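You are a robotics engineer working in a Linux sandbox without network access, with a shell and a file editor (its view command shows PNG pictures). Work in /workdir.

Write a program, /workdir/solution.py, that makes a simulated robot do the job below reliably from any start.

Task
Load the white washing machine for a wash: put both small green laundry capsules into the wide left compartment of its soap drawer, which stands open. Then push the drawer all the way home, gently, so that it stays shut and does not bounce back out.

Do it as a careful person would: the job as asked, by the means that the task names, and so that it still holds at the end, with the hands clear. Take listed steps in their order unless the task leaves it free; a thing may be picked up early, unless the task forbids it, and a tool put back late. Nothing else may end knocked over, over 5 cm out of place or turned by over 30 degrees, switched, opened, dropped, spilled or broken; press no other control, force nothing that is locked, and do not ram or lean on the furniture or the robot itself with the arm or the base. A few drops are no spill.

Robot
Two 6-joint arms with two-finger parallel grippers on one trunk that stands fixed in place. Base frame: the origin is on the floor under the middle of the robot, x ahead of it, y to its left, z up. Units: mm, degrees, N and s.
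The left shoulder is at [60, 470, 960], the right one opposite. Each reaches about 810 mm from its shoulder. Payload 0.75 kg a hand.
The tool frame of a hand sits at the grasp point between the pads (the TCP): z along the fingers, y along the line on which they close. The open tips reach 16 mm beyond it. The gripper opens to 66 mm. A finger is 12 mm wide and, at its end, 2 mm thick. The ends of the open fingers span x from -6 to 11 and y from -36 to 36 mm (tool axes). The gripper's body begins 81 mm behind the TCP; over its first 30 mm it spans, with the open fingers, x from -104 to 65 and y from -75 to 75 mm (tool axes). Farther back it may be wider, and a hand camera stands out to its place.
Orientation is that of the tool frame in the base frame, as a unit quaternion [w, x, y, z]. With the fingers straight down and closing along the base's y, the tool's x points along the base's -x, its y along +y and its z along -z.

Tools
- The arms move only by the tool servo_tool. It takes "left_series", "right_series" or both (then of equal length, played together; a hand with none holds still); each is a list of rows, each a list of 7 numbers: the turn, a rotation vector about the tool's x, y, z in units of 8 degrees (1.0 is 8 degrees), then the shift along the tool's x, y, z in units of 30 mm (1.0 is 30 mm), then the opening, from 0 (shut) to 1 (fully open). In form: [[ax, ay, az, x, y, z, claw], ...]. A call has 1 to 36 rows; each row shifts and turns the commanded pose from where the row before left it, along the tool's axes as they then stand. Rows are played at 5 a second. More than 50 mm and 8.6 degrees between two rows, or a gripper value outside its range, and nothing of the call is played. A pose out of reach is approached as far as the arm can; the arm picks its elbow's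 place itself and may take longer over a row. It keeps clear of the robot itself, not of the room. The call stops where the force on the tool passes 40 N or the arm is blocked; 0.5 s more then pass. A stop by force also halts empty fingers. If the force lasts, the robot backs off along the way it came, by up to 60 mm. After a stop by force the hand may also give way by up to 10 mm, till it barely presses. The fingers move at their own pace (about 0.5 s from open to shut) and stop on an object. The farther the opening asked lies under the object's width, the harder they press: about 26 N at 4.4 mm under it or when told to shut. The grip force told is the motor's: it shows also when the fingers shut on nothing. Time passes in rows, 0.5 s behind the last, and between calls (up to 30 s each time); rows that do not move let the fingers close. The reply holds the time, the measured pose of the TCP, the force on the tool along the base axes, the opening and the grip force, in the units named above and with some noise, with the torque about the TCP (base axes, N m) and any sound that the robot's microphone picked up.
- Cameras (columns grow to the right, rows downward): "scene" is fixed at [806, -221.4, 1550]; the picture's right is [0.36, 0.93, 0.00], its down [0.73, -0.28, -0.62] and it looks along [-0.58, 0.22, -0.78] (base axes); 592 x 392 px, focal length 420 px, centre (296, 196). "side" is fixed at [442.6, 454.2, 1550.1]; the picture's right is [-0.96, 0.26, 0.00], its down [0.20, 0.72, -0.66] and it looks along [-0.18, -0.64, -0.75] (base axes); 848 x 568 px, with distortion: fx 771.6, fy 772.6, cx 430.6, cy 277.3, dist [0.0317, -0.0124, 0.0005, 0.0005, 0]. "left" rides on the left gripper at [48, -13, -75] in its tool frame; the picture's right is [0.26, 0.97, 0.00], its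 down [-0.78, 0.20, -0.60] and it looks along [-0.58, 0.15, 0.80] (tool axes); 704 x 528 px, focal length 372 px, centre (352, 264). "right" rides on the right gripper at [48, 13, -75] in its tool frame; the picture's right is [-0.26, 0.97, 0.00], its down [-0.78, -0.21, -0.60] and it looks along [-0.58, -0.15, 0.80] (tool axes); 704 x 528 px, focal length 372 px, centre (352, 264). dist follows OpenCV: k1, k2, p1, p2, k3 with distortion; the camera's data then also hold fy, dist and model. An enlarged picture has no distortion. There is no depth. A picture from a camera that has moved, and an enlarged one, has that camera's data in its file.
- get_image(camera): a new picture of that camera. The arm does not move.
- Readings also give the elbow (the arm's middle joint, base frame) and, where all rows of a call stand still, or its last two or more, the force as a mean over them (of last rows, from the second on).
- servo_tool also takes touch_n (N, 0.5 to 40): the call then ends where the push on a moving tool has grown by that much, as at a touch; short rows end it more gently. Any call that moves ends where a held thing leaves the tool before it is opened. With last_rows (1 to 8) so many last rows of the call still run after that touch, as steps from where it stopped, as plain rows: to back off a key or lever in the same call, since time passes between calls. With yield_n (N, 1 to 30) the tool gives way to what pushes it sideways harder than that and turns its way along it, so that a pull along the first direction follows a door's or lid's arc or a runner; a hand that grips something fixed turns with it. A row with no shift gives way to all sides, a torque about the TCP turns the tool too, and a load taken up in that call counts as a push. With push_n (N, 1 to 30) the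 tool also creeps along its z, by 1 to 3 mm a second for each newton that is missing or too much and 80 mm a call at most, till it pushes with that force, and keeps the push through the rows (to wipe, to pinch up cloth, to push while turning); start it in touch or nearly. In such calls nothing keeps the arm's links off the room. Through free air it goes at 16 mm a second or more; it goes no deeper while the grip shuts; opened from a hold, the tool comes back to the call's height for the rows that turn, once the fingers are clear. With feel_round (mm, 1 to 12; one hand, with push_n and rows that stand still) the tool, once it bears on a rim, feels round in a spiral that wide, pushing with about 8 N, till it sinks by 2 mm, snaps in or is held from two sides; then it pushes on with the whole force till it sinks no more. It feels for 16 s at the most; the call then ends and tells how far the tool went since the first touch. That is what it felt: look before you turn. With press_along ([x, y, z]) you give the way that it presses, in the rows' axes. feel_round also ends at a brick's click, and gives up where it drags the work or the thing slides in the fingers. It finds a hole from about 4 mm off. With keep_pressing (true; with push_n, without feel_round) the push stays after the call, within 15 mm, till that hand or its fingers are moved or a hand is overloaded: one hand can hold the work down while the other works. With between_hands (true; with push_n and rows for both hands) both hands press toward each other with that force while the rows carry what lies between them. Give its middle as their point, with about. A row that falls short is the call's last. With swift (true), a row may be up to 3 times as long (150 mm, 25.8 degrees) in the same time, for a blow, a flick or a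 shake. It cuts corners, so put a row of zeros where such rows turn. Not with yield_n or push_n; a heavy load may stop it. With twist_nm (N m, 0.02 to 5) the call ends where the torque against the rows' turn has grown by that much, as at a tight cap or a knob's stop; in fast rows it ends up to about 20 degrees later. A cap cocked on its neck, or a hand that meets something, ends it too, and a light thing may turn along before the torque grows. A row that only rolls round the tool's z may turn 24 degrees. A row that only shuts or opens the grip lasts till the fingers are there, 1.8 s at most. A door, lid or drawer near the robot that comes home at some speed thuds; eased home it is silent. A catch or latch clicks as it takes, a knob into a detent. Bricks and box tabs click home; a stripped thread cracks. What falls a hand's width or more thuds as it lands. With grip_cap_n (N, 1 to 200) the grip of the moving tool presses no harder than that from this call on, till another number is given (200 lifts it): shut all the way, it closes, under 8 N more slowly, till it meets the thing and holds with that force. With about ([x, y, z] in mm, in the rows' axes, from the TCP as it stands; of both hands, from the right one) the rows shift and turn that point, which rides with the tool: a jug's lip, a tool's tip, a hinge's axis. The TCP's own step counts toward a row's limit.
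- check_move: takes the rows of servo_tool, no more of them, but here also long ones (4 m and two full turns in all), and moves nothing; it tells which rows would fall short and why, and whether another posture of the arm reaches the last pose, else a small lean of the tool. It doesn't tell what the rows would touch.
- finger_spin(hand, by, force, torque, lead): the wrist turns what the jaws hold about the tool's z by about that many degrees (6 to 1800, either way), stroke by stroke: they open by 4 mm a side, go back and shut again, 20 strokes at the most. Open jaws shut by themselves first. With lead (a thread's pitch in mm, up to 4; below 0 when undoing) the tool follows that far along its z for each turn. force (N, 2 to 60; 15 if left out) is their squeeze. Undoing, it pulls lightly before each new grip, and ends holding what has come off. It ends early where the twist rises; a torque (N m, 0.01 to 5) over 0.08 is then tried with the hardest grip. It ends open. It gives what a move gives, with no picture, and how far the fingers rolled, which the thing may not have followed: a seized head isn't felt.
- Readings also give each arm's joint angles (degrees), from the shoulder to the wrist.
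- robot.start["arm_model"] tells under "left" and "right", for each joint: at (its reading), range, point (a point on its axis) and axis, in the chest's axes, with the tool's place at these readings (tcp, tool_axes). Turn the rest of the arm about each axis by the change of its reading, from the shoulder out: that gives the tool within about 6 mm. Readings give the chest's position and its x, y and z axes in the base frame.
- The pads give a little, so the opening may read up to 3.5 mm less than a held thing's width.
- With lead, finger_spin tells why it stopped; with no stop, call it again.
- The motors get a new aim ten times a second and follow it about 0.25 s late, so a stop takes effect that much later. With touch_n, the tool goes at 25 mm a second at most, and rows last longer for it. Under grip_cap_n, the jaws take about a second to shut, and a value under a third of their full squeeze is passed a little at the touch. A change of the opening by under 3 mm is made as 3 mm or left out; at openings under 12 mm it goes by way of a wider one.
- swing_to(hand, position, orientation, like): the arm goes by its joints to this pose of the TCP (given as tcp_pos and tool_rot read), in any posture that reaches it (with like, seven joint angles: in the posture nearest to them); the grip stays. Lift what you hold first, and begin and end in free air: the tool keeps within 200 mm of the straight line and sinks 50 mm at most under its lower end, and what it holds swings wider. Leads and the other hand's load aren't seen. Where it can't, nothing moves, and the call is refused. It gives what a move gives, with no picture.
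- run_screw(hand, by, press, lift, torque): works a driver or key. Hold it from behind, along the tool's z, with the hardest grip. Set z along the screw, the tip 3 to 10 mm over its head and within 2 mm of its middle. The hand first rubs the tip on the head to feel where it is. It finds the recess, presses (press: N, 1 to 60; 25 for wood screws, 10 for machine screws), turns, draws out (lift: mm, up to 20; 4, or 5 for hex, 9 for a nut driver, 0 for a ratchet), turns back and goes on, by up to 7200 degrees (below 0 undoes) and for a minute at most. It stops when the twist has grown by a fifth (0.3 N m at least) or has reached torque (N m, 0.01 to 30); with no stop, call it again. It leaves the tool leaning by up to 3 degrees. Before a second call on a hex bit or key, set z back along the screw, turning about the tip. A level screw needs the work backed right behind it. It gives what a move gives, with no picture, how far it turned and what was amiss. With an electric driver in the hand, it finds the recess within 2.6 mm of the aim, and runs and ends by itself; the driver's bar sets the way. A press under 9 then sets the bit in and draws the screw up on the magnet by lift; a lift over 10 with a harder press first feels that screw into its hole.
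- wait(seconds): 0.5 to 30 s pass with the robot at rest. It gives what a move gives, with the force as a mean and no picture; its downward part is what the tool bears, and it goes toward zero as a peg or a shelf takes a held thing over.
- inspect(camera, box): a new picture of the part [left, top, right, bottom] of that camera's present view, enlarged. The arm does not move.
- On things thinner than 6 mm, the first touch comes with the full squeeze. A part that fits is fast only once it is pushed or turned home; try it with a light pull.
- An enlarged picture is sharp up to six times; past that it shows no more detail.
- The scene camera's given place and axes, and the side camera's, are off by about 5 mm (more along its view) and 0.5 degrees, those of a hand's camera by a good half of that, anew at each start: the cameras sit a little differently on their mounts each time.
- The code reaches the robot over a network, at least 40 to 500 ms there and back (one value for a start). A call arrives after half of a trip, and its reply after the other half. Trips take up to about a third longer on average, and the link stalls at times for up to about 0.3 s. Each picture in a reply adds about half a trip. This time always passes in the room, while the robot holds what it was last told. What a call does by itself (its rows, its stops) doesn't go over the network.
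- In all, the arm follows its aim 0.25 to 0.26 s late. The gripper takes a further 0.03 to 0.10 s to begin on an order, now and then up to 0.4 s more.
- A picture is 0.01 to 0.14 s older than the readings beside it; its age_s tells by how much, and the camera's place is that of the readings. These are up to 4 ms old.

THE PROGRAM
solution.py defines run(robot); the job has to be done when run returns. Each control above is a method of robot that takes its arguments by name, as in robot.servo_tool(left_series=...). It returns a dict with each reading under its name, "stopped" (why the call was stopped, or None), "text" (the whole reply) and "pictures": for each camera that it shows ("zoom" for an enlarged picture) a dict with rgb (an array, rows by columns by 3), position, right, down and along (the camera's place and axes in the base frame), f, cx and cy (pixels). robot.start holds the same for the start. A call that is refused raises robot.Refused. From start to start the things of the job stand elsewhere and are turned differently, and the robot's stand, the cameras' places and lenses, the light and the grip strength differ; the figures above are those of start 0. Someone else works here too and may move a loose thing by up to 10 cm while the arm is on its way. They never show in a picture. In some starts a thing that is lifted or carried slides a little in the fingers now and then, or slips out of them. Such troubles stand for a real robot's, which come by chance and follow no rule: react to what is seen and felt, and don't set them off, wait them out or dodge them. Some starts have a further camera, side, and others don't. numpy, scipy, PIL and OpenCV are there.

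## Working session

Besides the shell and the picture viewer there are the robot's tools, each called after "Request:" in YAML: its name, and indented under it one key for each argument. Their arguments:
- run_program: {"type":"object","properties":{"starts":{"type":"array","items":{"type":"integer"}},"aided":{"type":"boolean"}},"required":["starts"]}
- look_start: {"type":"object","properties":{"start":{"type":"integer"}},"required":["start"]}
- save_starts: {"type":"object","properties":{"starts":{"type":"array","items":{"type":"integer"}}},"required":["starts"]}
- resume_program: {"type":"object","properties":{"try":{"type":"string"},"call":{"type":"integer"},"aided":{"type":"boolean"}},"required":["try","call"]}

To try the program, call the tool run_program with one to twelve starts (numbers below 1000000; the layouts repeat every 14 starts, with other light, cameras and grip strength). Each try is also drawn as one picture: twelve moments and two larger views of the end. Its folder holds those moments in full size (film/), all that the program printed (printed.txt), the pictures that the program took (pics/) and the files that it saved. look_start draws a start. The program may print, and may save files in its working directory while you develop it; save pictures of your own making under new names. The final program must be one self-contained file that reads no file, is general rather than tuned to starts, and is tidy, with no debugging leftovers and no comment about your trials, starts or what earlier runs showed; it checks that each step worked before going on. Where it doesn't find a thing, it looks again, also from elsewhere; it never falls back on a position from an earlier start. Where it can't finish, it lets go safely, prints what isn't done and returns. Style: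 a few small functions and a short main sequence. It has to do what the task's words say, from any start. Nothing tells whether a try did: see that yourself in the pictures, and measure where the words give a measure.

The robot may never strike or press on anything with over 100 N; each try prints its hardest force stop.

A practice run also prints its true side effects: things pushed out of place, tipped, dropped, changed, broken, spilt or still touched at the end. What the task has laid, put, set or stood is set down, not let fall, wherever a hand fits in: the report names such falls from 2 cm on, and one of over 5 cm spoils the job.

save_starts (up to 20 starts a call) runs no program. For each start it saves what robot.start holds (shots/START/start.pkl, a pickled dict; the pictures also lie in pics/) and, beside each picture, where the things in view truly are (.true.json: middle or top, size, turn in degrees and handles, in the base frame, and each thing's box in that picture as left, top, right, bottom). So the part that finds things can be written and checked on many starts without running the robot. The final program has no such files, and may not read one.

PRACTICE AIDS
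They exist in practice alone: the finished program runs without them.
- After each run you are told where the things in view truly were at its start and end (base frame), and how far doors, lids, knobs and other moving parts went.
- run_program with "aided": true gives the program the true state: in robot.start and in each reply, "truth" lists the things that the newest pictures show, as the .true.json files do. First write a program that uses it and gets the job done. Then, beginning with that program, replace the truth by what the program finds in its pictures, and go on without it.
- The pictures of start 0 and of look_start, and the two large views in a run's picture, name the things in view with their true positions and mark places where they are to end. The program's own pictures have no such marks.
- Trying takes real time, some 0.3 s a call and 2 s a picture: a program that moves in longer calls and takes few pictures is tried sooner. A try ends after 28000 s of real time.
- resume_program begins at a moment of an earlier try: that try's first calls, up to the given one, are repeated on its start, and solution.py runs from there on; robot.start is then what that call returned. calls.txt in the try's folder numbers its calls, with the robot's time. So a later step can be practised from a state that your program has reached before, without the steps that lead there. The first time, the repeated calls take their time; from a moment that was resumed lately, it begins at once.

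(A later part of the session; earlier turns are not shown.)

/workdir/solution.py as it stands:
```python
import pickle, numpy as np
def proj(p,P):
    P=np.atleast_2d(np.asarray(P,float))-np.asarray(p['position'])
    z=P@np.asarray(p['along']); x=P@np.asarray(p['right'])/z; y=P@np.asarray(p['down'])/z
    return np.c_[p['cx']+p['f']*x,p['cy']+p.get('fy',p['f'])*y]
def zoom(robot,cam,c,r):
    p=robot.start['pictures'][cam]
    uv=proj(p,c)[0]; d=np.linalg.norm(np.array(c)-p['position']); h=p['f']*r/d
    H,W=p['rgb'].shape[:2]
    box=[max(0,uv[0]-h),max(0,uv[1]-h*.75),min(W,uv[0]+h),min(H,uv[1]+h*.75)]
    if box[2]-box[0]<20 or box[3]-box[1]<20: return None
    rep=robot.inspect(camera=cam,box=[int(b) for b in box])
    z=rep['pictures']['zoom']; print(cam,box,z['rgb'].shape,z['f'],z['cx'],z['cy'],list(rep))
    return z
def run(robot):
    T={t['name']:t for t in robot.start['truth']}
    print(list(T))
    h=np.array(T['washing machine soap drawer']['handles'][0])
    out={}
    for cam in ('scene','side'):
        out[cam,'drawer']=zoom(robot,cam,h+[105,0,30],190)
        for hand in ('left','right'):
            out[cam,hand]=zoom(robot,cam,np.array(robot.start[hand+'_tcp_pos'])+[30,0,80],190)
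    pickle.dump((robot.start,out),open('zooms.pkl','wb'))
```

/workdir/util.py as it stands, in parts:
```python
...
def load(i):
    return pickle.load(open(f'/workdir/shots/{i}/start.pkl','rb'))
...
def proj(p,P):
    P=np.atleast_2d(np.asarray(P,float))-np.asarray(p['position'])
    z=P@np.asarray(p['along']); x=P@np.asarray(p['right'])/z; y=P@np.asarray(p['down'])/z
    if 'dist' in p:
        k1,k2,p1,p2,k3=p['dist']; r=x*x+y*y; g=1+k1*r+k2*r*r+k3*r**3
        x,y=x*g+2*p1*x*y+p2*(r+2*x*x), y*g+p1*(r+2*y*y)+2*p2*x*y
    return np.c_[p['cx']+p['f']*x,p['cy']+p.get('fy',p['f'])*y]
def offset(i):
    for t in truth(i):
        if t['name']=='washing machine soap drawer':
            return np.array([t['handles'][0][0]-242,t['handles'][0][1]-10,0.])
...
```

View /workdir/v/carve.png

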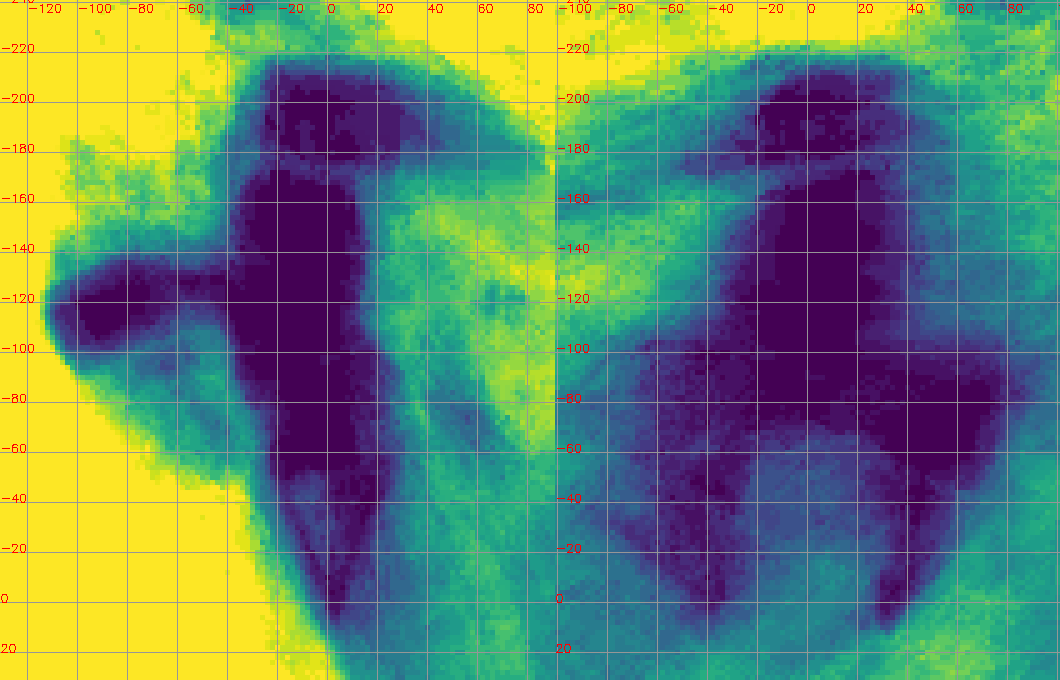

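```bash
cd /workdir
cat > probe_lib.py <<'E'
import pickle, numpy as np
from scipy.spatial.transform import Rotation as Rot
np.set_printoptions(precision=1,suppress=True,linewidth=200)
def qR(q): return Rot.from_quat([q[1],q[2],q[3],q[0]]).as_matrix()
def ori(az,tilt=0,lean=0):
    return Rot.from_euler('ZYX',[az,180-tilt,0],degrees=True).as_matrix()@Rot.from_euler('x',lean,degrees=True).as_matrix()
LOG=[]
class Bot:
    def __init__(s,robot):
        s.r=robot; s.last=robot.start; s.claw={'left':1,'right':1}
    def pose(s,h): return np.array(s.last[h+'_tcp_pos']),qR(s.last[h+'_tool_rot'])
    def rows(s,h,p,R,step=25,ang=6):
        p0,R0=s.pose(h); w=Rot.from_matrix(R0.T@R).as_rotvec(degrees=True); d=np.array(p)-p0
        n=int(max(1,np.ceil(np.linalg.norm(d)/step),np.ceil(np.linalg.norm(w)/ang)))
        out=[]
        for k in range(n):
            Rk=R0@Rot.from_rotvec(w*k/n,degrees=True).as_matrix()
            out.append([*map(float,w/n/8),*map(float,Rk.T@d/n/30),s.claw[h]])
        return out
    def call(s,h,rows,tag='',**kw):
        s.last=s.r.servo_tool(**{h+'_series':rows},**kw); LOG.append((tag,h,rows,s.last)); return s.last
    def go(s,h,p,R,n=1,step=25,ang=6,tag='',**kw):
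        for i in range(n):
            r=s.call(h,s.rows(h,p,R,step,ang),tag,**kw); p1,R1=s.pose(h)
            print(tag,h,i,'t',r['time_s'],'err',p1-p,Rot.from_matrix(R1@R.T).as_rotvec(degrees=True),'F',r[h+'_wrist_force'],r['stopped'] or '')
    def pic(s,c,tag=''):
        r=s.r.get_image(camera=c); LOG.append(('pic '+tag,c,None,{**s.last,**r})); return r['pictures'][c]
def save(robot): pickle.dump((robot.start,LOG),open('log.pkl','wb'))
E
cat probe_lib.py - > solution.py <<'E'
def run(robot):
    b=Bot(robot)
    T={t['name']:t for t in robot.start['truth']}
    h=np.array(T['washing machine soap drawer']['handles'][0]); o=h-[242,10,751]
    r=b.call('left',[[0,0,0,0,0,0,1]]*2); print(r['text'][:900]); print(list(r),list(r.get('pictures',{})))
    b.go('right',[300,-380,1050],ori(20))
    b.go('left',o+[365,49,1000],ori(-90),3,tag='hover'); b.pic('left','h1000')
    b.go('left',o+[365,49,930],ori(-90),3,tag='hover'); b.pic('left','h930')
    b.claw['left']=.58
    b.go('left',o+[365,49,880],ori(-90),3,tag='hover'); b.pic('left','h880')
    for k in range(2):
        r=b.call('left',[[0,0,0,0,0,0,.58]]*2); print(r['left_tcp_pos'],r['left_wrist_force'])
    b.go('left',o+[365,49,845],ori(-90),2,tag='hover'); b.pic('left','h845')
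    b.claw['left']=1
    b.go('left',o+[365,49,960],ori(-90),1)
    b.go('left',o+[440,49,980],ori(-30,20),2); b.pic('left','mid')
    b.go('left',o+[510,25,930],ori(-30,35),3); b.pic('left','cap')
    r=robot.get_image(camera='scene'); print(list(r))
    print(robot.check_move(left_series=[[0,0,0,0,0,8,1]])['text'])
    save(robot)
E
```

```text
(no output)
```

Request:
run_program:
  starts: [0]
  aided: true

```text
start 0: the program ran to its end; ended at 29 s after 29 calls; force stops 0; side effects: none; picture: runs/004_start0/film.png
truly, at the start (base frame, mm): laundry capsule middle [561.0, -9.0, 859.0], turned 90.0 degrees; washing machine soap drawer inside top [370.0, 49.0, 741.0], turned -90.0 degrees; laundry capsule middle [544.0, -203.0, 859.0], turned 101.0 degrees; washing machine soap drawer middle [347.0, 5.0, 770.0], slid to 180.0 (shut 0.0, open 200.0); washing machine program dial middle [436.0, -175.0, 776.0], turned to 0.0 degrees (shut 0.0, open 315.0); washing machine power button middle [444.0, -330.0, 760.0], slid to -0.0 (shut 0.0, open 2.0); tumble dryer start button middle [424.0, 195.0, 760.0], slid to -0.0 (shut 0.0, open 2.0); powder scale tare button middle [524.0, 275.0, 869.0], slid to -0.0 (shut 0.0, open 2.0); open detergent bottle middle [670.0, -300.0, 935.0], turned -90.0 degrees; washing machine start button middle [444.0, -435.0, 760.0], slid to -0.0 (shut 0.0, open 2.0); monday lid middle [371.0, -529.0, 857.0], turned to -0.0 degrees (shut 0.0, open 100.0); tumble dryer power button middle [424.0, 300.0, 760.0], slid to -0.0 (shut 0.0, open 2.0); tuesday lid middle [371.0, -560.0, 857.0], turned to -0.0 degrees (shut 0.0, open 100.0); powder scale middle [610.0, 330.0, 859.0], turned -90.0 degrees; wednesday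 lid middle [371.0, -591.0, 857.0], turned to -0.0 degrees (shut 0.0, open 100.0); calcium tablet middle [476.0, -580.0, 842.0], turned -90.0 degrees
truly, at the end (base frame, mm): laundry capsule middle [561.0, -9.0, 859.0], turned 90.0 degrees; washing machine soap drawer inside top [370.0, 49.0, 741.0], turned -90.0 degrees; laundry capsule middle [544.0, -203.0, 859.0], turned 101.0 degrees; washing machine soap drawer middle [347.0, 5.0, 770.0], slid to 180.0 (shut 0.0, open 200.0); monday lid middle [371.0, -529.0, 857.0], turned to -0.0 degrees (shut 0.0, open 100.0); powder scale tare button middle [524.0, 275.0, 869.0], slid to -0.0 (shut 0.0, open 2.0); tuesday lid middle [371.0, -560.0, 857.0], turned to -0.0 degrees (shut 0.0, open 100.0); wednesday lid middle [371.0, -591.0, 857.0], turned to -0.0 degrees (shut 0.0, open 100.0); thursday lid middle [371.0, -622.0, 857.0], turned to -0.0 degrees (shut 0.0, open 100.0); powder scale middle [610.0, 330.0, 859.0], turned -90.0 degrees; washing machine power button middle [444.0, -330.0, 760.0], slid to -0.0 (shut 0.0, open 2.0); washing machine start button middle [444.0, -435.0, 760.0], slid to -0.0 (shut 0.0, open 2.0); pill organiser middle [375.0, -622.0, 845.0], turned -90.0 degrees; calcium tablet middle [476.0, -580.0, 842.0], turned -90.0 degrees; friday lid middle [371.0, -653.0, 857.0], turned to -0.0 degrees (shut 0.0, open 100.0); measuring jug middle [834.0, -110.0, 922.0], turned -90.0 degrees
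truly, parts that move: washing machine soap drawer slides from 0 (shut) to 200 (open) mm: 180 at the start, 180 to 180 on the way, 180 at the end; washing machine program dial turns from 0 (shut) to 315 (open) degrees: 0 at the start, 0 to 0 on the way, 0 at the end; washing machine power button slides from 0 (shut) to 2 (open) mm: -0 at the start, -0 to -0 on the way, -0 at the end; tumble dryer start button slides from 0 (shut) to 2 (open) mm: -0 at the start, -0 to -0 on the way, -0 at the end; powder scale tare button slides from 0 (shut) to 2 (open) mm: -0 at the start, -0 to -0 on the way, -0 at the end; washing machine start button slides from 0 (shut) to 2 (open) mm: -0 at the start, -0 to -0 on the way, -0 at the end; monday lid turns from 0 (shut) to 100 (open) degrees: -0 at the start, -0 to -0 on the way, -0 at the end; tumble dryer power button slides from 0 (shut) to 2 (open) mm: -0 at the start, -0 to -0 on the way, -0 at the end
]
right_wrist_torque: [0.01, -0.16, 0.0]
right_grip_width: 66.0
right_gripper_force: 0.0
right_joint angles: [35.6, 9.2, 0.0, 86.1, 0.1, 85.4, 35.4]
right_elbow: [146.9, -407.9, 1246.9]
left joints allow a turn about the tool's z of: [220.0, -120.0]
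chest position: [0.0, -0.1, 960.1]
chest axes: [[1.0, 0.0, 0.0], [0.0, 1.0, 0.0], [0.0, 0.0, 1.0]]
['stopped', 'text', 'time_s', 'left_tcp_pos', 'left_tool_rot', 'left_wrist_force', 'left_mean force', 'left_wrist_torque', 'left_grip_width', 'left_gripper_force', 'left_joint angles', 'left_elbow', 'right_tcp_pos', 'right_tool_rot', 'right_wrist_force', 'right_mean force', 'right_wrist_torque', 'right_grip_width', 'right_gripper_force', 'right_joint angles', 'right_elbow', "left joints allow a turn about the tool's z of", 'chest position', 'chest axes', 'truth', 'pictures'] []
 right 0 t 3.1 err [ 1.2  3.3 -0.9] [ 0.2 -0.1 -0.1] F [10.4, 5.1, 1.8] 
hover left 0 t 6.8 err [1.3 0.8 3. ] [-0.4 -0.2  0.6] F [-12.2, 18.3, -6.7] 
hover left 1 t 7.7 err [ 0.4 -0.3  1.3] [-0.2 -0.1 -0.3] F [-11.1, 16.5, -4.8] 
hover left 2 t 8.5 err [ 0.2 -0.5  1.2] [-0.2 -0.1 -0.4] F [2.8, -3.2, 5.5] 
hover left 0 t 10.0 err [-0.5  0.8  2.4] [ 0.2  0.  -0.1] F [1.4, -2.7, 5.2] 
hover left 1 t 10.9 err [-0.5  0.8 -2.4] [ 0.3  0.2 -0.2] F [-3.8, 6.5, 2.3] 
hover left 2 t 11.8 err [-0.5  0.2 -2.8] [0.2 0.2 0.2] F [-4.5, 5.0, 1.3] 
hover left 0 t 13.1 err [ 1.8 -2.3  3.9] [-0.6 -0.5  0.2] F [1.7, -2.0, 5.5] 
hover left 1 t 14.0 err [ 0.1  0.2 -1.2] [-0.1 -0.1  0.2] F [2.0, -1.9, 5.2] 
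hover left 2 t 14.8 err [-0.4  0.3 -1.7] [0.  0.  0.2] F [-1.9, 5.2, 1.6] 
[364.4, 49.4, 878.0] [-3.4, 4.3, 1.1]
[364.2, 49.4, 877.9] [-2.7, 4.2, 0.9]
hover left 0 t 18.3 err [ 0.1 -1.2  3.6] [ 0.  -0.2 -0.2] F [2.3, -1.9, 5.5] 
hover left 1 t 19.2 err [-1.4 -0.8 -0.1] [ 0.   0.3 -0.2] F [-0.1, -0.8, 5.1] 
 left 0 t 21.1 err [ -1.    1.8 -23.9] [ 2.   1.7 -0. ] F [-0.6, -0.6, -7.4] 
 left 0 t 24.0 err [-0.9 -0.5  3.7] [-0.2 -0.  -0.4] F [11.2, -13.6, 0.9] 
 left 1 t 24.8 err [0.9 0.7 4.2] [-0.3 -0.2  0.1] F [7.2, -9.2, 0.6] 
 left 0 t 26.6 err [-2.2 -0.1 20. ] [-1.1 -0.9  0.4] F [-4.3, 4.3, 3.3] 
 left 1 t 27.5 err [ 1.1  1.1 -1.6] [ 0.2 -0.1  0. ] F [-10.0, 9.2, 1.2] 
 left 2 t 28.4 err [ 1.4  0.6 -1.4] [ 0.  -0.2  0. ] F [-13.0, 14.7, -1.9] 
['stopped', 'text', 'taken', 'truth', 'pictures']
left hand would fall short: row 1 (row 1: joint 2 at its end (1 is at the shoulder); short by 103.0 mm and 0.0 degrees; no clear posture reaches the last pose from here)
```

```bash
cd /workdir; cat >> util.py <<'E'
def log(run): return pickle.load(open(glob.glob(f'/workdir/runs/{run}*/log.pkl')[0],'rb'))
def sheet(ims,name,cols=3,scale=1):
    h=max(i.shape[0] for i in ims);w=max(i.shape[1] for i in ims)
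    ims=[cv2.copyMakeBorder(np.ascontiguousarray(i),0,h-i.shape[0],0,w-i.shape[1],0) for i in ims]
    while len(ims)%cols: ims.append(ims[0]*0)
    im=np.vstack([np.hstack(ims[k:k+cols]) for k in range(0,len(ims),cols)])
    cv2.imwrite(f'/workdir/v/{name}.png',cv2.resize(im[:,:,::-1],None,fx=scale,fy=scale,interpolation=cv2.INTER_AREA))
E
python3 -c "
from util import *
s,L=log('004')
sheet([r['pictures'][h]['rgb'] for t,h,rows,r in L if t.startswith('pic')],'a',3,.8)
for t,h,rows,r in L[-11:]: print(t,len(rows or []),r['time_s'],r['left_tcp_pos'],r['left_joint angles'])
print(L[-2][3]['text'][:200])
"; cat runs/004_start0/calls.txt | head -8
```

```text
hover 2 18.3 [365.1, 47.8, 848.6] [54.2, 40.1, 0.0, 69.9, -0.1, 70.0, -36.1]
hover 1 19.2 [363.6, 48.2, 844.9] [54.2, 40.4, 0.0, 70.2, 0.2, 69.7, -36.1]
pic h845 0 19.2 [363.6, 48.2, 844.9] [54.2, 40.4, 0.0, 70.2, 0.2, 69.7, -36.1]
 5 21.1 [364.0, 50.8, 936.1] [54.0, 37.1, 0.0, 58.2, 0.2, 87.4, -36.1]
 11 24.0 [439.1, 48.5, 983.7] [50.3, 30.1, 0.0, 63.4, -7.1, 67.6, 21.6]
 1 24.8 [440.9, 49.7, 984.2] [50.1, 30.1, 0.0, 63.4, -7.2, 67.5, 21.8]
pic mid 0 24.8 [440.9, 49.7, 984.2] [50.1, 30.1, 0.0, 63.4, -7.2, 67.5, 21.8]
 4 26.6 [507.8, 24.9, 950.0] [48.1, 35.7, 0.0, 65.5, -14.8, 44.9, 26.0]
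 1 27.5 [511.1, 26.1, 928.4] [47.7, 37.8, 0.0, 65.4, -14.8, 44.1, 25.2]
 1 28.4 [511.4, 25.6, 928.6] [47.7, 37.8, 0.0, 65.4, -14.8, 43.9, 25.2]
pic cap 0 28.4 [511.4, 25.6, 928.6] [47.7, 37.8, 0.0, 65.4, -14.8, 43.9, 25.2]
time_s: 28.4
left_tcp_pos: [511.4, 25.6, 928.6]
left_tool_rot: [0.292, 0.247, 0.921, -0.077]
left_wrist_force: [-13.0, 14.7, -1.9]
left_wrist_torque: [-0.19, -0.16, -0.08]
left_grip_width: 66.0
left_g
1 1.1 s servo_tool
2 3.1 s servo_tool
3 6.8 s servo_tool
4 7.7 s servo_tool
5 8.5 s servo_tool
6 8.7 s get_image
7 10.0 s servo_tool
8 10.9 s servo_tool
```

View /workdir/v/a.png

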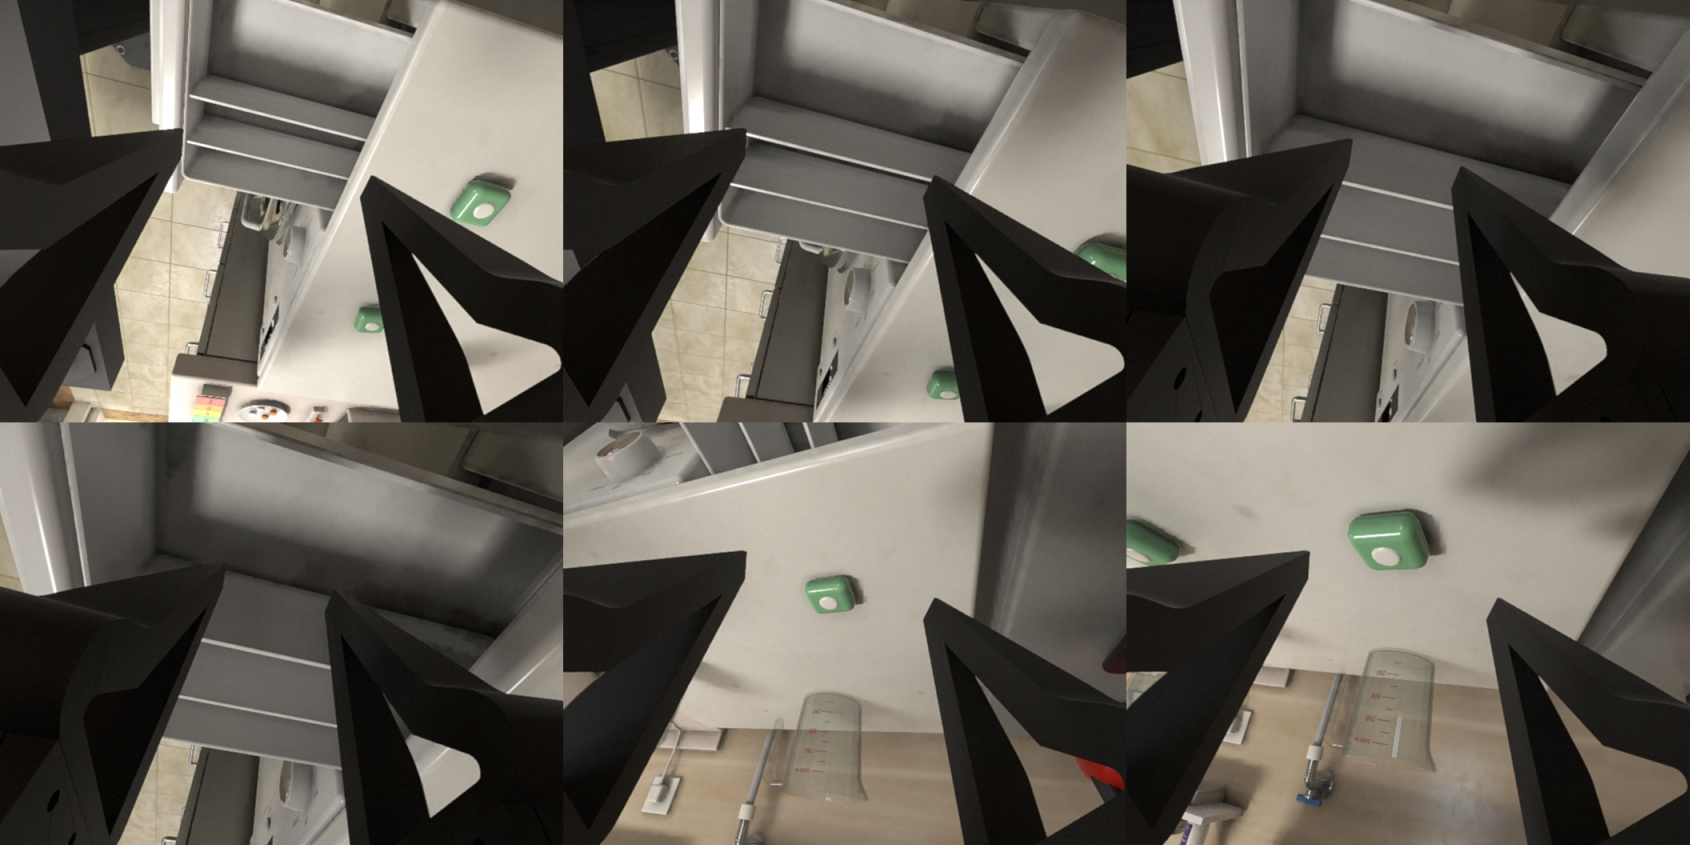

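```bash
cd /workdir; cat > model0.py <<'E'
from util import *
from scipy.optimize import least_squares
np.set_printoptions(precision=1,suppress=True,linewidth=200)
PAR=dict(zr=817,yl=89,d1=7,d2=-38,yr=-79,xf=289,zd=817,px0=270,px1=286,py0=-97,py1=109,pz0=730,pz1=829,pr=5,tx0=447,ty0=-485,ty1=115,tz0=828,tr=6)
def lines(M,eye):
    """list of (a,b,kind,n)"""
    out=[]
    for k in ('yl','d1','d2','yr'):
        z=M['zr'] if k[0]=='y' else M['zd']
        out.append(([300,M[k],z],[470,M[k],z],1,24,k))
    out.append(([M['xf'],-70,M['zr']],[M['xf'],80,M['zr']],1,20,'xf'))
    for name,lo,hi,r in (('p',[M['px0'],M['py0'],M['pz0']],[M['px1'],M['py1'],M['pz1']],M['pr']),('t',[M['tx0'],M['ty0'],M['tz0']],[1000,M['ty1'],850],M['tr'])):
        lo=np.array(lo)+r;hi=np.array(hi)-r;B=np.array([lo,hi])
        for ax in range(3):
            u,v=(ax+1)%3,(ax+2)%3
            for i in (0,1):
                for j in (0,1):
                    a=lo.copy();a[u]=B[i,u];a[v]=B[j,v];b=a.copy();b[ax]=hi[ax]
                    e=eye-a;e[ax]=0;D=np.linalg.norm(e);e/=D;t=np.zeros(3);t[u],t[v]=-e[v],e[u]
                    for sg in (1,-1):
                        n=e*r/D+sg*t*np.sqrt(1-(r/D)**2)
                        if n[u]*(2*i-1)>=0 and n[v]*(2*j-1)>=0 and not(name=='t' and (ax==2 or a[0]>900)):
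                            out.append((a+r*n,b+r*n,0,int((hi[ax]-lo[ax])/(9 if name=='p' else 12))+1,f'{name}{ax}{i}{j}'))
    return out
def hidden(P,eye,M):
    h=np.zeros(len(P),bool)
    for lo,hi in (([M['px0']+2,M['py0']+2,M['pz0']+2],[M['px1']-2,M['py1']-2,M['pz1']-2]),([M['tx0']+2,M['ty0']+2,M['tz0']+2],[1000,M['ty1']-2,848]),([M['xf'],M['yr'],740],[460,M['yl'],M['zr']-3]),([M['tx0']+25,M['ty0']+5,0],[1000,M['ty1']-5,830])):
        d=eye-P;t0=(np.array(lo)-P)/d;t1=(np.array(hi)-P)/d
        h|=np.maximum(np.minimum(t0,t1).max(1),0)<np.minimum(np.maximum(t0,t1).min(1),1)
    return h
def samples(M,eye,keys=None):
    P=[];D=[];K=[];N=[]
    for a,b,k,n,name in lines(M,eye):
        a=np.array(a,float);b=np.array(b,float);n=30 if name[0]=='t' else 20 if name[:2]!='p0' else 2
        P.append(a+np.linspace(0,1,n)[:,None]*(b-a));D+=[(b-a)/np.linalg.norm(b-a)]*n;K+=[k]*n;N+=[(name,i) for i in range(n)]
    return np.vstack(P),np.array(D),np.array(K),N
def xf(w,P,c): return Rot.from_rotvec(w[3:],degrees=True).apply(P-c)+c+w[:3]
def xinv(w,P,c): return Rot.from_rotvec(w[3:],degrees=True).inv().apply(P-c-w[:3])+c
class V:
    def __init__(s,p,off,pivot=None):
        s.p=dict(p);s.p['position']=p['position']-off;s.off=off
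        s.c=s.p['position'] if pivot is None else np.array(pivot)-off; s.hand=pivot is not None
        s.g=cv2.GaussianBlur(np.log(p['rgb'].astype(np.float32).mean(2)+20),(0,0),.7);s.w=np.zeros(6)
        s.dark=cv2.dilate((p['rgb'].max(2)<(48 if s.hand else 0)).astype(np.uint8),np.ones((7,7)))
    def eye(s,w=None): return xinv(s.w if w is None else w,s.p['position'],s.c)
    def geo(s,M):
        P,D,K,N=samples(M,s.eye());Q=xf(s.w,P,s.c);uv=proj(s.p,Q);t=proj(s.p,xf(s.w,P+D,s.c))-uv;t/=np.linalg.norm(t,axis=1)[:,None]
        H,W=s.g.shape;z=(Q-s.p['position'])@s.p['along']
        ok=~hidden(P,s.eye(),M)&(z>30)&(uv[:,0]>4)&(uv[:,0]<W-4)&(uv[:,1]>4)&(uv[:,1]<H-4)
        return P[ok],K[ok],[n for n,o in zip(N,ok) if o],uv[ok],t[ok],z[ok]
    def match(s,M,L):
        P,K,N,uv,t,z=s.geo(M);n=np.c_[-t[:,1],t[:,0]];o=np.arange(-L,L+.1,.5)
        def prof(sh):
            r=0
            for k in (-3,-1,1,3):
                X=uv[:,None]+(o[None]+sh[:,None])[...,None]*n[:,None]+k*t[:,None]-.5
                r=r+cv2.remap(s.g,X[...,0].astype('f4'),X[...,1].astype('f4'),1,borderMode=cv2.BORDER_REPLICATE)/4
            return r
        w=np.where(K==1,np.maximum(1.8,2.0*s.p['f']/z),1.)
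        a,c,b=prof(-w),prof(0*w),prof(w)
        R=np.where(K[:,None]==1,np.minimum(c-a,c-b)*1.5+.25*(2*c-a-b),abs(a-b))
        X=np.clip(uv[:,None]+o[None,:,None]*n[:,None],0,np.array(s.g.shape[::-1])-1).astype(int)
        R[s.dark[X[...,1],X[...,0]]>0]=0
        j=(R*np.exp(-(o/L)**2)).argmax(1);r=R[np.arange(len(j)),j];g=(r>.05)&(j>0)&(j<len(o)-1)
        s.m=(P[g],[x for x,y in zip(N,g) if y],(uv+o[j][:,None]*n)[g],n[g],np.minimum(r[g],.2)/.2);return s.m
    def prior(s,w): return np.r_[w[:3]/(10 if s.hand else 6),w[3:]/(4 if s.hand else .5)]
    def fit(s,M,Ls):
        for L in Ls:
            P,N,q,n,wt=s.match(M,L)
            s.w=least_squares(lambda w:np.r_[((proj(s.p,xf(w,P,s.c))-q)*n).sum(1)*wt,s.prior(w)],s.w,loss='cauchy',f_scale=max(L/5,.7)).x
        r=((proj(s.p,xf(s.w,P,s.c))-q)*n).sum(1);s.res=r;return (abs(r)<1.5).sum()
    def draw(s,M):
        im=s.p['rgb'].copy();P,K,N,uv,t,z=s.geo(M)
        for u,k in zip(uv,K): cv2.circle(im,tuple(np.round(u-.5).astype(int)),1,(255,0,0) if k else (0,0,255),-1)
        return im
def views():
    out=[]
    for i in range(20):
        s=load(i)
        for c in ('scene','side'): out.append(V(s['pictures'][c],offset(i)))
    for i in (2,12):
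        z=pickle.load(open(f'runs/003_start{i}/zooms.pkl','rb'))[1]
        for c in ('scene','side'): out.append(V(z[c,'drawer'],offset(i)))
    return out
if __name__=='__main__':
    M=dict(PAR); Vs=views()
    s,L=log('004'); Hs=[V(r['pictures'][h],offset(0),r[h+'_tcp_pos']) for t,h,rows,r in L if t.startswith('pic h')]
    for v in Vs: v.fit(M,[10,8,6,4,3,3] if v.p['f']<1000 else [20,14,8,6,4,3])
    for v in Hs:
        best=None
        for k in range(25):
            v.w=np.r_[0,0,0,np.random.randn(3)*3];sc=v.fit(M,[25,18,12,8,5,4])
            if best is None or sc>best[0]: best=(sc,v.w.copy())
        v.w=best[1];print(best)
    sheet([v.draw(M) for v in Hs[:3]+Vs[-3:]],'a',3,.7)
    pickle.dump([v.w for v in Vs+Hs],open('w0.pkl','wb'))
E
time python3 model0.py
```

```text
(np.int64(126), array([-1.6, -1.4, -1.7,  1. , -1.3,  0.5]))
(np.int64(109), array([ 0.2, -0.9, -2.2,  1.1, -0.8,  0.2]))
(np.int64(55), array([ 0.4,  0.5, -3.5,  0.9, -0.6, -0.5]))
(np.int64(43), array([-0. ,  4.3, -3.5,  0.1, -0.9, -0.4]))
real	0m11.595s
user	0m10.888s
sys	0m0.489s
```

View /workdir/v/a.png

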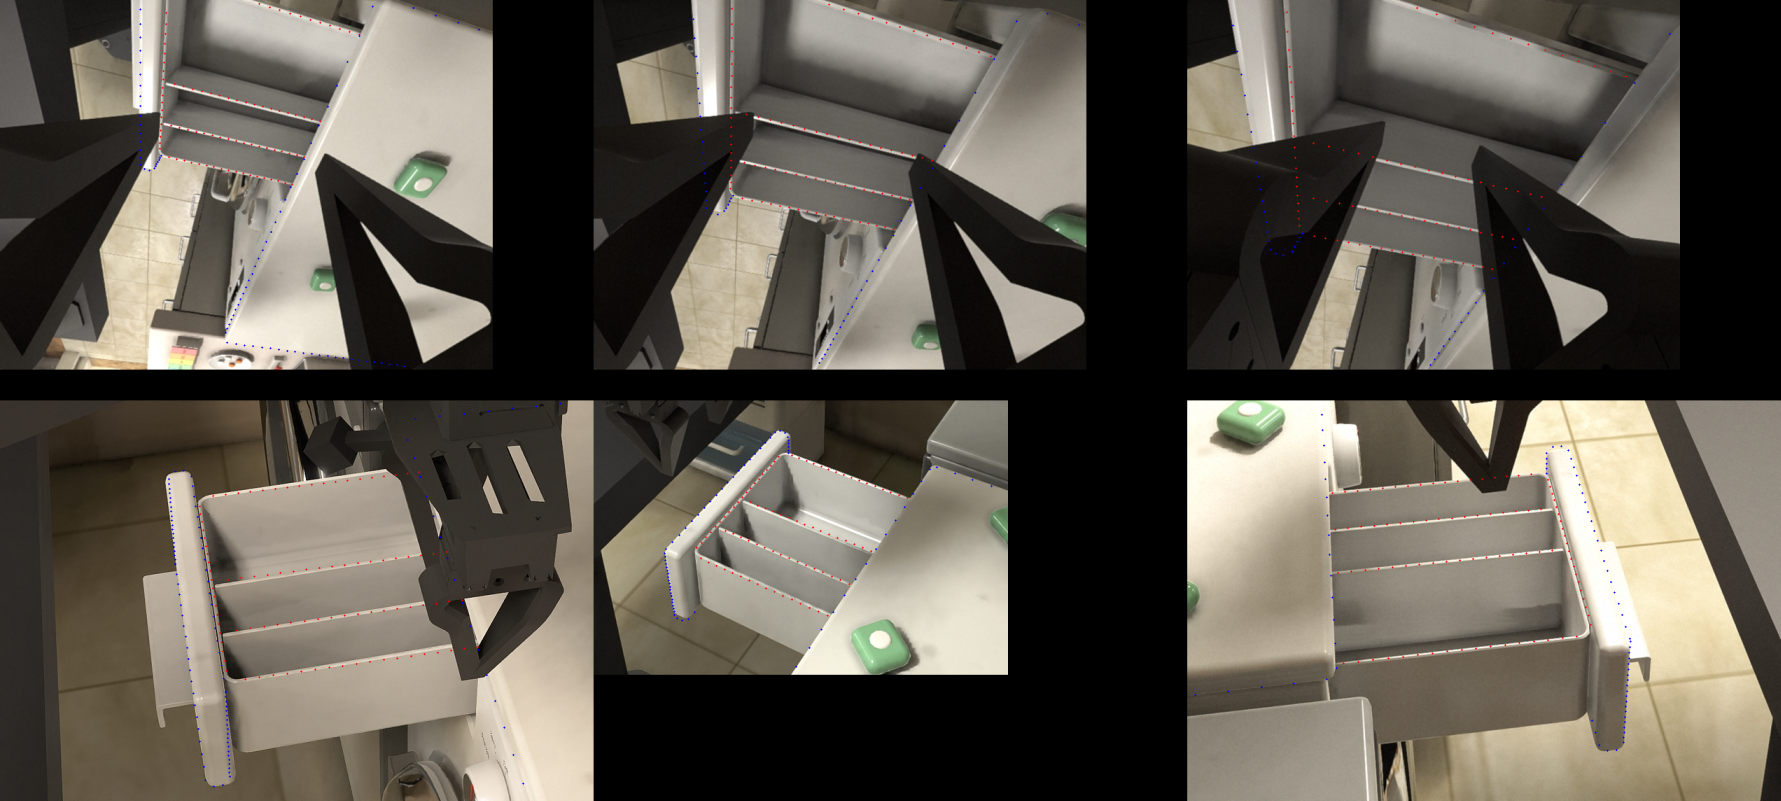

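```bash
cd /workdir; cat > ba.py <<'E'
from model0 import *
import sys
def ba(M,Vs,Ls):
    keys=list(M)
    for L in Ls:
        H=np.eye(len(keys))/8**2;g=np.array([(M[k]-PAR[k])/8**2 for k in keys]);ins=0;tot=0
        for v in Vs:
            LL=L*(1.6 if v.hand or v.p['f']>1000 else 1)
            v.fit(M,[LL]);P,N,q,n,wt=v.m;eye=v.eye()
            if len(P)<20: continue
            def res(MM,w):
                S=samples(MM,eye);ix=dict(zip(S[3],S[0]));PP=np.array([ix.get(k,p) for k,p in zip(N,P)])
                return ((proj(v.p,xf(w,PP,v.c))-q)*n).sum(1)
            r=res(M,v.w);W=wt/np.sqrt(1+(r/max(LL/5,.7))**2)/2;ins+=(abs(r)<1).sum();tot+=len(r)
            JM=np.array([(res({**M,k:M[k]+.05},v.w)-r)/.05 for k in keys]).T*W[:,None]
            Jw=np.array([(res(M,v.w+np.eye(6)[k]*.01)-r)/.01 for k in range(6)]).T*W[:,None]
            Pw=np.diag(v.prior(np.ones(6))**2);A=np.linalg.inv(Jw.T@Jw+Pw);B=JM.T@Jw;r=r*W
            H+=JM.T@JM-B@A@B.T;g+=JM.T@r-B@A@(Jw.T@r+Pw@v.w)
        d=-np.linalg.solve(H,g)
        for k,x in zip(keys,d): M[k]+=x
        print(L,ins,tot,flush=True)
    print({k:round(float(x),1) for k,x in M.items()}); print(np.sqrt(np.diag(np.linalg.inv(H))))
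    return M
if __name__=='__main__':
    M=dict(PAR); Vs=views()
    s,L=log('004'); Vs+=[V(r['pictures'][h],offset(0),r[h+'_tcp_pos']) for t,h,rows,r in L if t.startswith('pic h')]
    for v,w in zip(Vs,pickle.load(open('w0.pkl','rb'))): v.w=w
    M=ba(M,Vs,[7,7,6,6,5,5,4,4,3,3,3,3])
    pickle.dump((M,[v.w for v in Vs]),open('w1.pkl','wb'))
    W=np.array([v.w for v in Vs]);print(W[:40].mean(0),W[:40].std(0));print(W[-4:])
    sheet([v.draw(M) for v in Vs[-4:-1]+Vs[-7:-4]],'a',3,.7)
E
time python3 ba.py
```

```text
7 6074 8718
7 7092 8741
6 7287 8690
6 7502 8782
5 7691 8762
5 7697 8758
4 7839 8695
4 7850 8705
3 7999 8644
3 7998 8648
3 8023 8648
3 7991 8629
{'zr': 814.2, 'yl': 90.8, 'd1': 5.0, 'd2': -39.0, 'yr': -80.2, 'xf': 288.0, 'zd': 812.3, 'px0': 266.1, 'px1': 286.2, 'py0': -98.0, 'py1': 114.6, 'pz0': 727.8, 'pz1': 823.9, 'pr': 6.0, 'tx0': 448.7, 'ty0': -479.9, 'ty1': 117.8, 'tz0': 825.7, 'tr': 5.8}
[1.  1.  1.  1.  1.  1.2 1.  1.2 1.2 1.1 1.1 1.2 1.1 0.8 1.2 1.6 1.1 2.  2. ]
[-0.1  0.5 -0.1 -0.1  0.  -0.1] [ 4.7  7.8 12.1  0.7  0.4  0.3]
[[-0.  -1.2 -4.   0.4 -0.9  0.3]
 [ 0.4 -1.5 -3.1  0.6 -0.9  0. ]
 [-0.5 -1.5 -2.8  0.9 -1.2  0.1]
 [ 3.5  1.8  3.2  2.4 -0.5 -0.7]]
real	0m20.659s
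user	0m20.417s
sys	0m0.286s
```

```bash
cd /workdir; python3 -c "
from model0 import *
M,W=pickle.load(open('w1.pkl','rb')); Vs=views()
for i,(v,w) in enumerate(zip(Vs,W)):
    v.w=w; n=v.fit(M,[3]); c=np.array([380,5,817.]); print(i//2,'scene side'.split()[i%2],n,len(v.res),v.w,xf(v.w,c,v.c)-c) if i<40 else 0
" | awk '{printf "%s%s", $0, (NR%2? "   |  ":"\n")}'
```

```text
0 scene 186 189 [ 6.8  0.6  5.1 -0.1 -0.5 -0.2] [13.4  0.3  1.2]   |  0 side 170 175 [ 5.2  2.8 -3.7 -0.3  0.6 -0.3] [-5.  -1.  -0.4]
1 scene 185 186 [-2.5  4.1  2.6  0.4  0.2 -0.2] [-3.9 10.6  5.9]   |  1 side 178 179 [ 2.8 -0.9  1.8 -0.1  0.1 -0.1] [ 0.7 -1.3  3. ]
2 scene 181 184 [ 0.2 -3.4  1.3  0.  -0.2 -0.2] [ 1.3 -2.  -0.1]   |  2 side 180 191 [ 0.6  3.6 -1.8 -0.  -0.3  0.3] [ 0.9  4.  -1.3]
3 scene 174 204 [-10.2 -21.1   4.3   1.2  -1.3  -0.5] [  3.8  -1.3 -12.5]   |  3 side 170 170 [ 0.8 -3.9 -0.2  0.   0.1 -0.2] [-1.5 -2.4  0.2]
4 scene 191 206 [ -0.   20.5 -46.2  -2.5   1.2   0.4] [-11.6 -18.6  -1.6]   |  4 side 169 169 [-3.2  2.6  6.  -0.3  0.2 -0.2] [-3.6  0.7  4.6]
5 scene 189 199 [ 13.   -2.6 -13.7  -0.2   0.4  -0.7] [  1.  -4. -12.]   |  5 side 194 195 [-1.3  2.2  0.4 -0.2  0.2 -0.1] [-3.1  0.1  0.4]
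6 scene 192 206 [  3.2  24.1 -35.7  -2.1   0.9   0.6] [ 2.5 -5.9  2.6]   |  6 side 169 169 [ 0.  -0.1 -0.2 -0.2  0.2 -0.2] [-0.2 -1.1 -1.2]
7 scene 222 235 [ 2.5 -1.   5.9  0.2  0.3  0.2] [1.3 3.  1.6]   |  7 side 181 187 [2.2 2.9 2.5 0.2 0.1 0.2] [3.  4.3 0.7]
8 scene 198 206 [ 7.6 -0.7 -8.2 -0.4  0.3 -0.8] [-4.5 -4.7 -3.5]   |  8 side 163 164 [-2.2  4.1 -1.4  0.1 -0.  -0.3] [ 0.5  6.6 -0.7]
9 scene 187 208 [ -1.9 -14.3  28.4   1.2  -0.7  -0.6] [ 3.1  3.5 17.2]   |  9 side 174 176 [-4.1  6.1 -0.4 -0.3 -0.   0.1] [-5.1  2.4 -3.6]
10 scene 162 179 [-6.6  1.9 -0.2 -0.2 -0.1  0. ] [-5.9 -0.9 -2.6]   |  10 side 165 196 [ -3.8 -17.1  28.2   1.8  -1.1  -0.8] [1.3 8.3 7.1]
11 scene 194 198 [ 3.1  5.5  8.8 -0.3  0.3 -0.3] [-3.4  3.7 13.4]   |  11 side 229 231 [-2.2 -0.   7.1  0.2  0.  -0. ] [-2.9  1.2  5.2]
12 scene 161 161 [-2.2  0.3  3.1 -0.3 -0.2  0.8] [-6.6 -6.  -0.2]   |  12 side 171 179 [ 6.8 -2.6 -6.4 -0.4  0.3 -0.4] [-1.  -6.6 -1.4]
13 scene 208 215 [-5.  -2.8  3.9  0.1 -0.5 -0.1] [ 1.  -2.2  5.4]   |  13 side 190 193 [-1.5  2.9 -1.3  0.2 -0.1 -0.3] [ 3.   9.2 -0.1]
14 scene 153 159 [-6.7  1.7  1.  -0.3 -0.2 -0.4] [-1.4  0.1 -1.6]   |  14 side 202 224 [-0.4 -4.8 -2.3 -0.   0.1 -0.2] [-4.6 -5.  -1.3]
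15 scene 192 194 [-2.4  1.5 -0.  -0.1 -0.  -0.1] [-1.3  1.4 -0.6]   |  15 side 200 200 [-0.8 -3.7 -1.4  0.  -0.   0.3] [ 2.4 -5.3 -1.8]
16 scene 200 200 [-11.5  -1.9   3.1  -0.4   0.1  -0.3] [-10.5  -9.2  -0.4]   |  16 side 180 182 [ 0.1 -2.3 -2.1  0.2  0.1  0.2] [ 0.3 -2.  -2.4]
17 scene 184 191 [  1.2   3.8 -10.8  -0.6   0.3  -0.4] [-5.7 -1.7 -4.7]   |  17 side 172 172 [ 2.3  1.3  3.5 -0.  -0.  -0. ] [3.2 1.1 2.8]
18 scene 193 194 [-1.3 14.9  2.9  0.1 -0.   0. ] [-1.  16.   3.2]   |  18 side 192 204 [-1.8 -1.9  3.8  0.3  0.1 -0.3] [-5.2  6.5  2.6]
19 scene 194 208 [ 0.2 -1.6  6.4 -0.  -0.2 -0. ] [ 2.  -1.9  8. ]   |  19 side 188 191 [ 1.5  6.3 -1.   0.   0.4 -0. ] [-2.1  6.4  0.1]
```

```bash
cd /workdir; cat probe_lib.py - > solution.py <<'E'
def run(robot):
    b=Bot(robot)
    T={t['name']:t for t in robot.start['truth']}
    h=np.array(T['washing machine soap drawer']['handles'][0]); o=h-[242,10,751]
    b.go('right',[300,-380,1050],ori(20))
    def show(r,p,tag): print('   ',tag,r['time_s'],np.array(r['left_tcp_pos'])-p,r['left_joint angles'][:4])
    b.go('left',o+[365,49,1000],ori(-90),2)
    b.pic('left','h')
    for z,step,mode in ((860,25,'w'),(980,25,'w'),(860,25,'z'),(980,25,'z'),(860,10,'z'),(980,10,'z')):
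        p=o+[365,49,z]; b.go('left',p,ori(-90),1,step,tag=f'{z} {step}')
        for k in range(2):
            b.last=robot.wait(seconds=.6) if mode=='w' else b.call('left',[[0,0,0,0,0,0,1]]*2)
            show(b.last,p,mode)
        if mode=='w': b.pic('left','h')
    b.go('left',o+[365,49,900],ori(-90),2); b.pic('left','h')
    p=o+[365,49,900]
    for d in ([0,0,-1],[0,0,-1],[0,0,-1],[0,0,-1],[0,0,2],[0,0,2],[0,0,2],[2,0,0],[2,0,0],[-2,0,0],[0,2,0],[0,2,0],[0,-2,0]):
        R=b.pose('left')[1]; b.call('left',[[0,0,0,*map(float,R.T@d/30),1]]); show(b.last,p,d)
    for p,R in (([400,49,950],ori(-60,0)),([380,49,950],ori(-20,0)),([380,49,950],ori(0,20)),([380,20,950],ori(-45,35)),([450,60,930],ori(-90,20)),([330,100,1000],ori(-60,10))):
        b.call('left',b.rows('left',o+p,R)); b.call('left',b.rows('left',o+p,R)); b.pic('left','h')
    save(robot)
E
```

```text
(no output)
```

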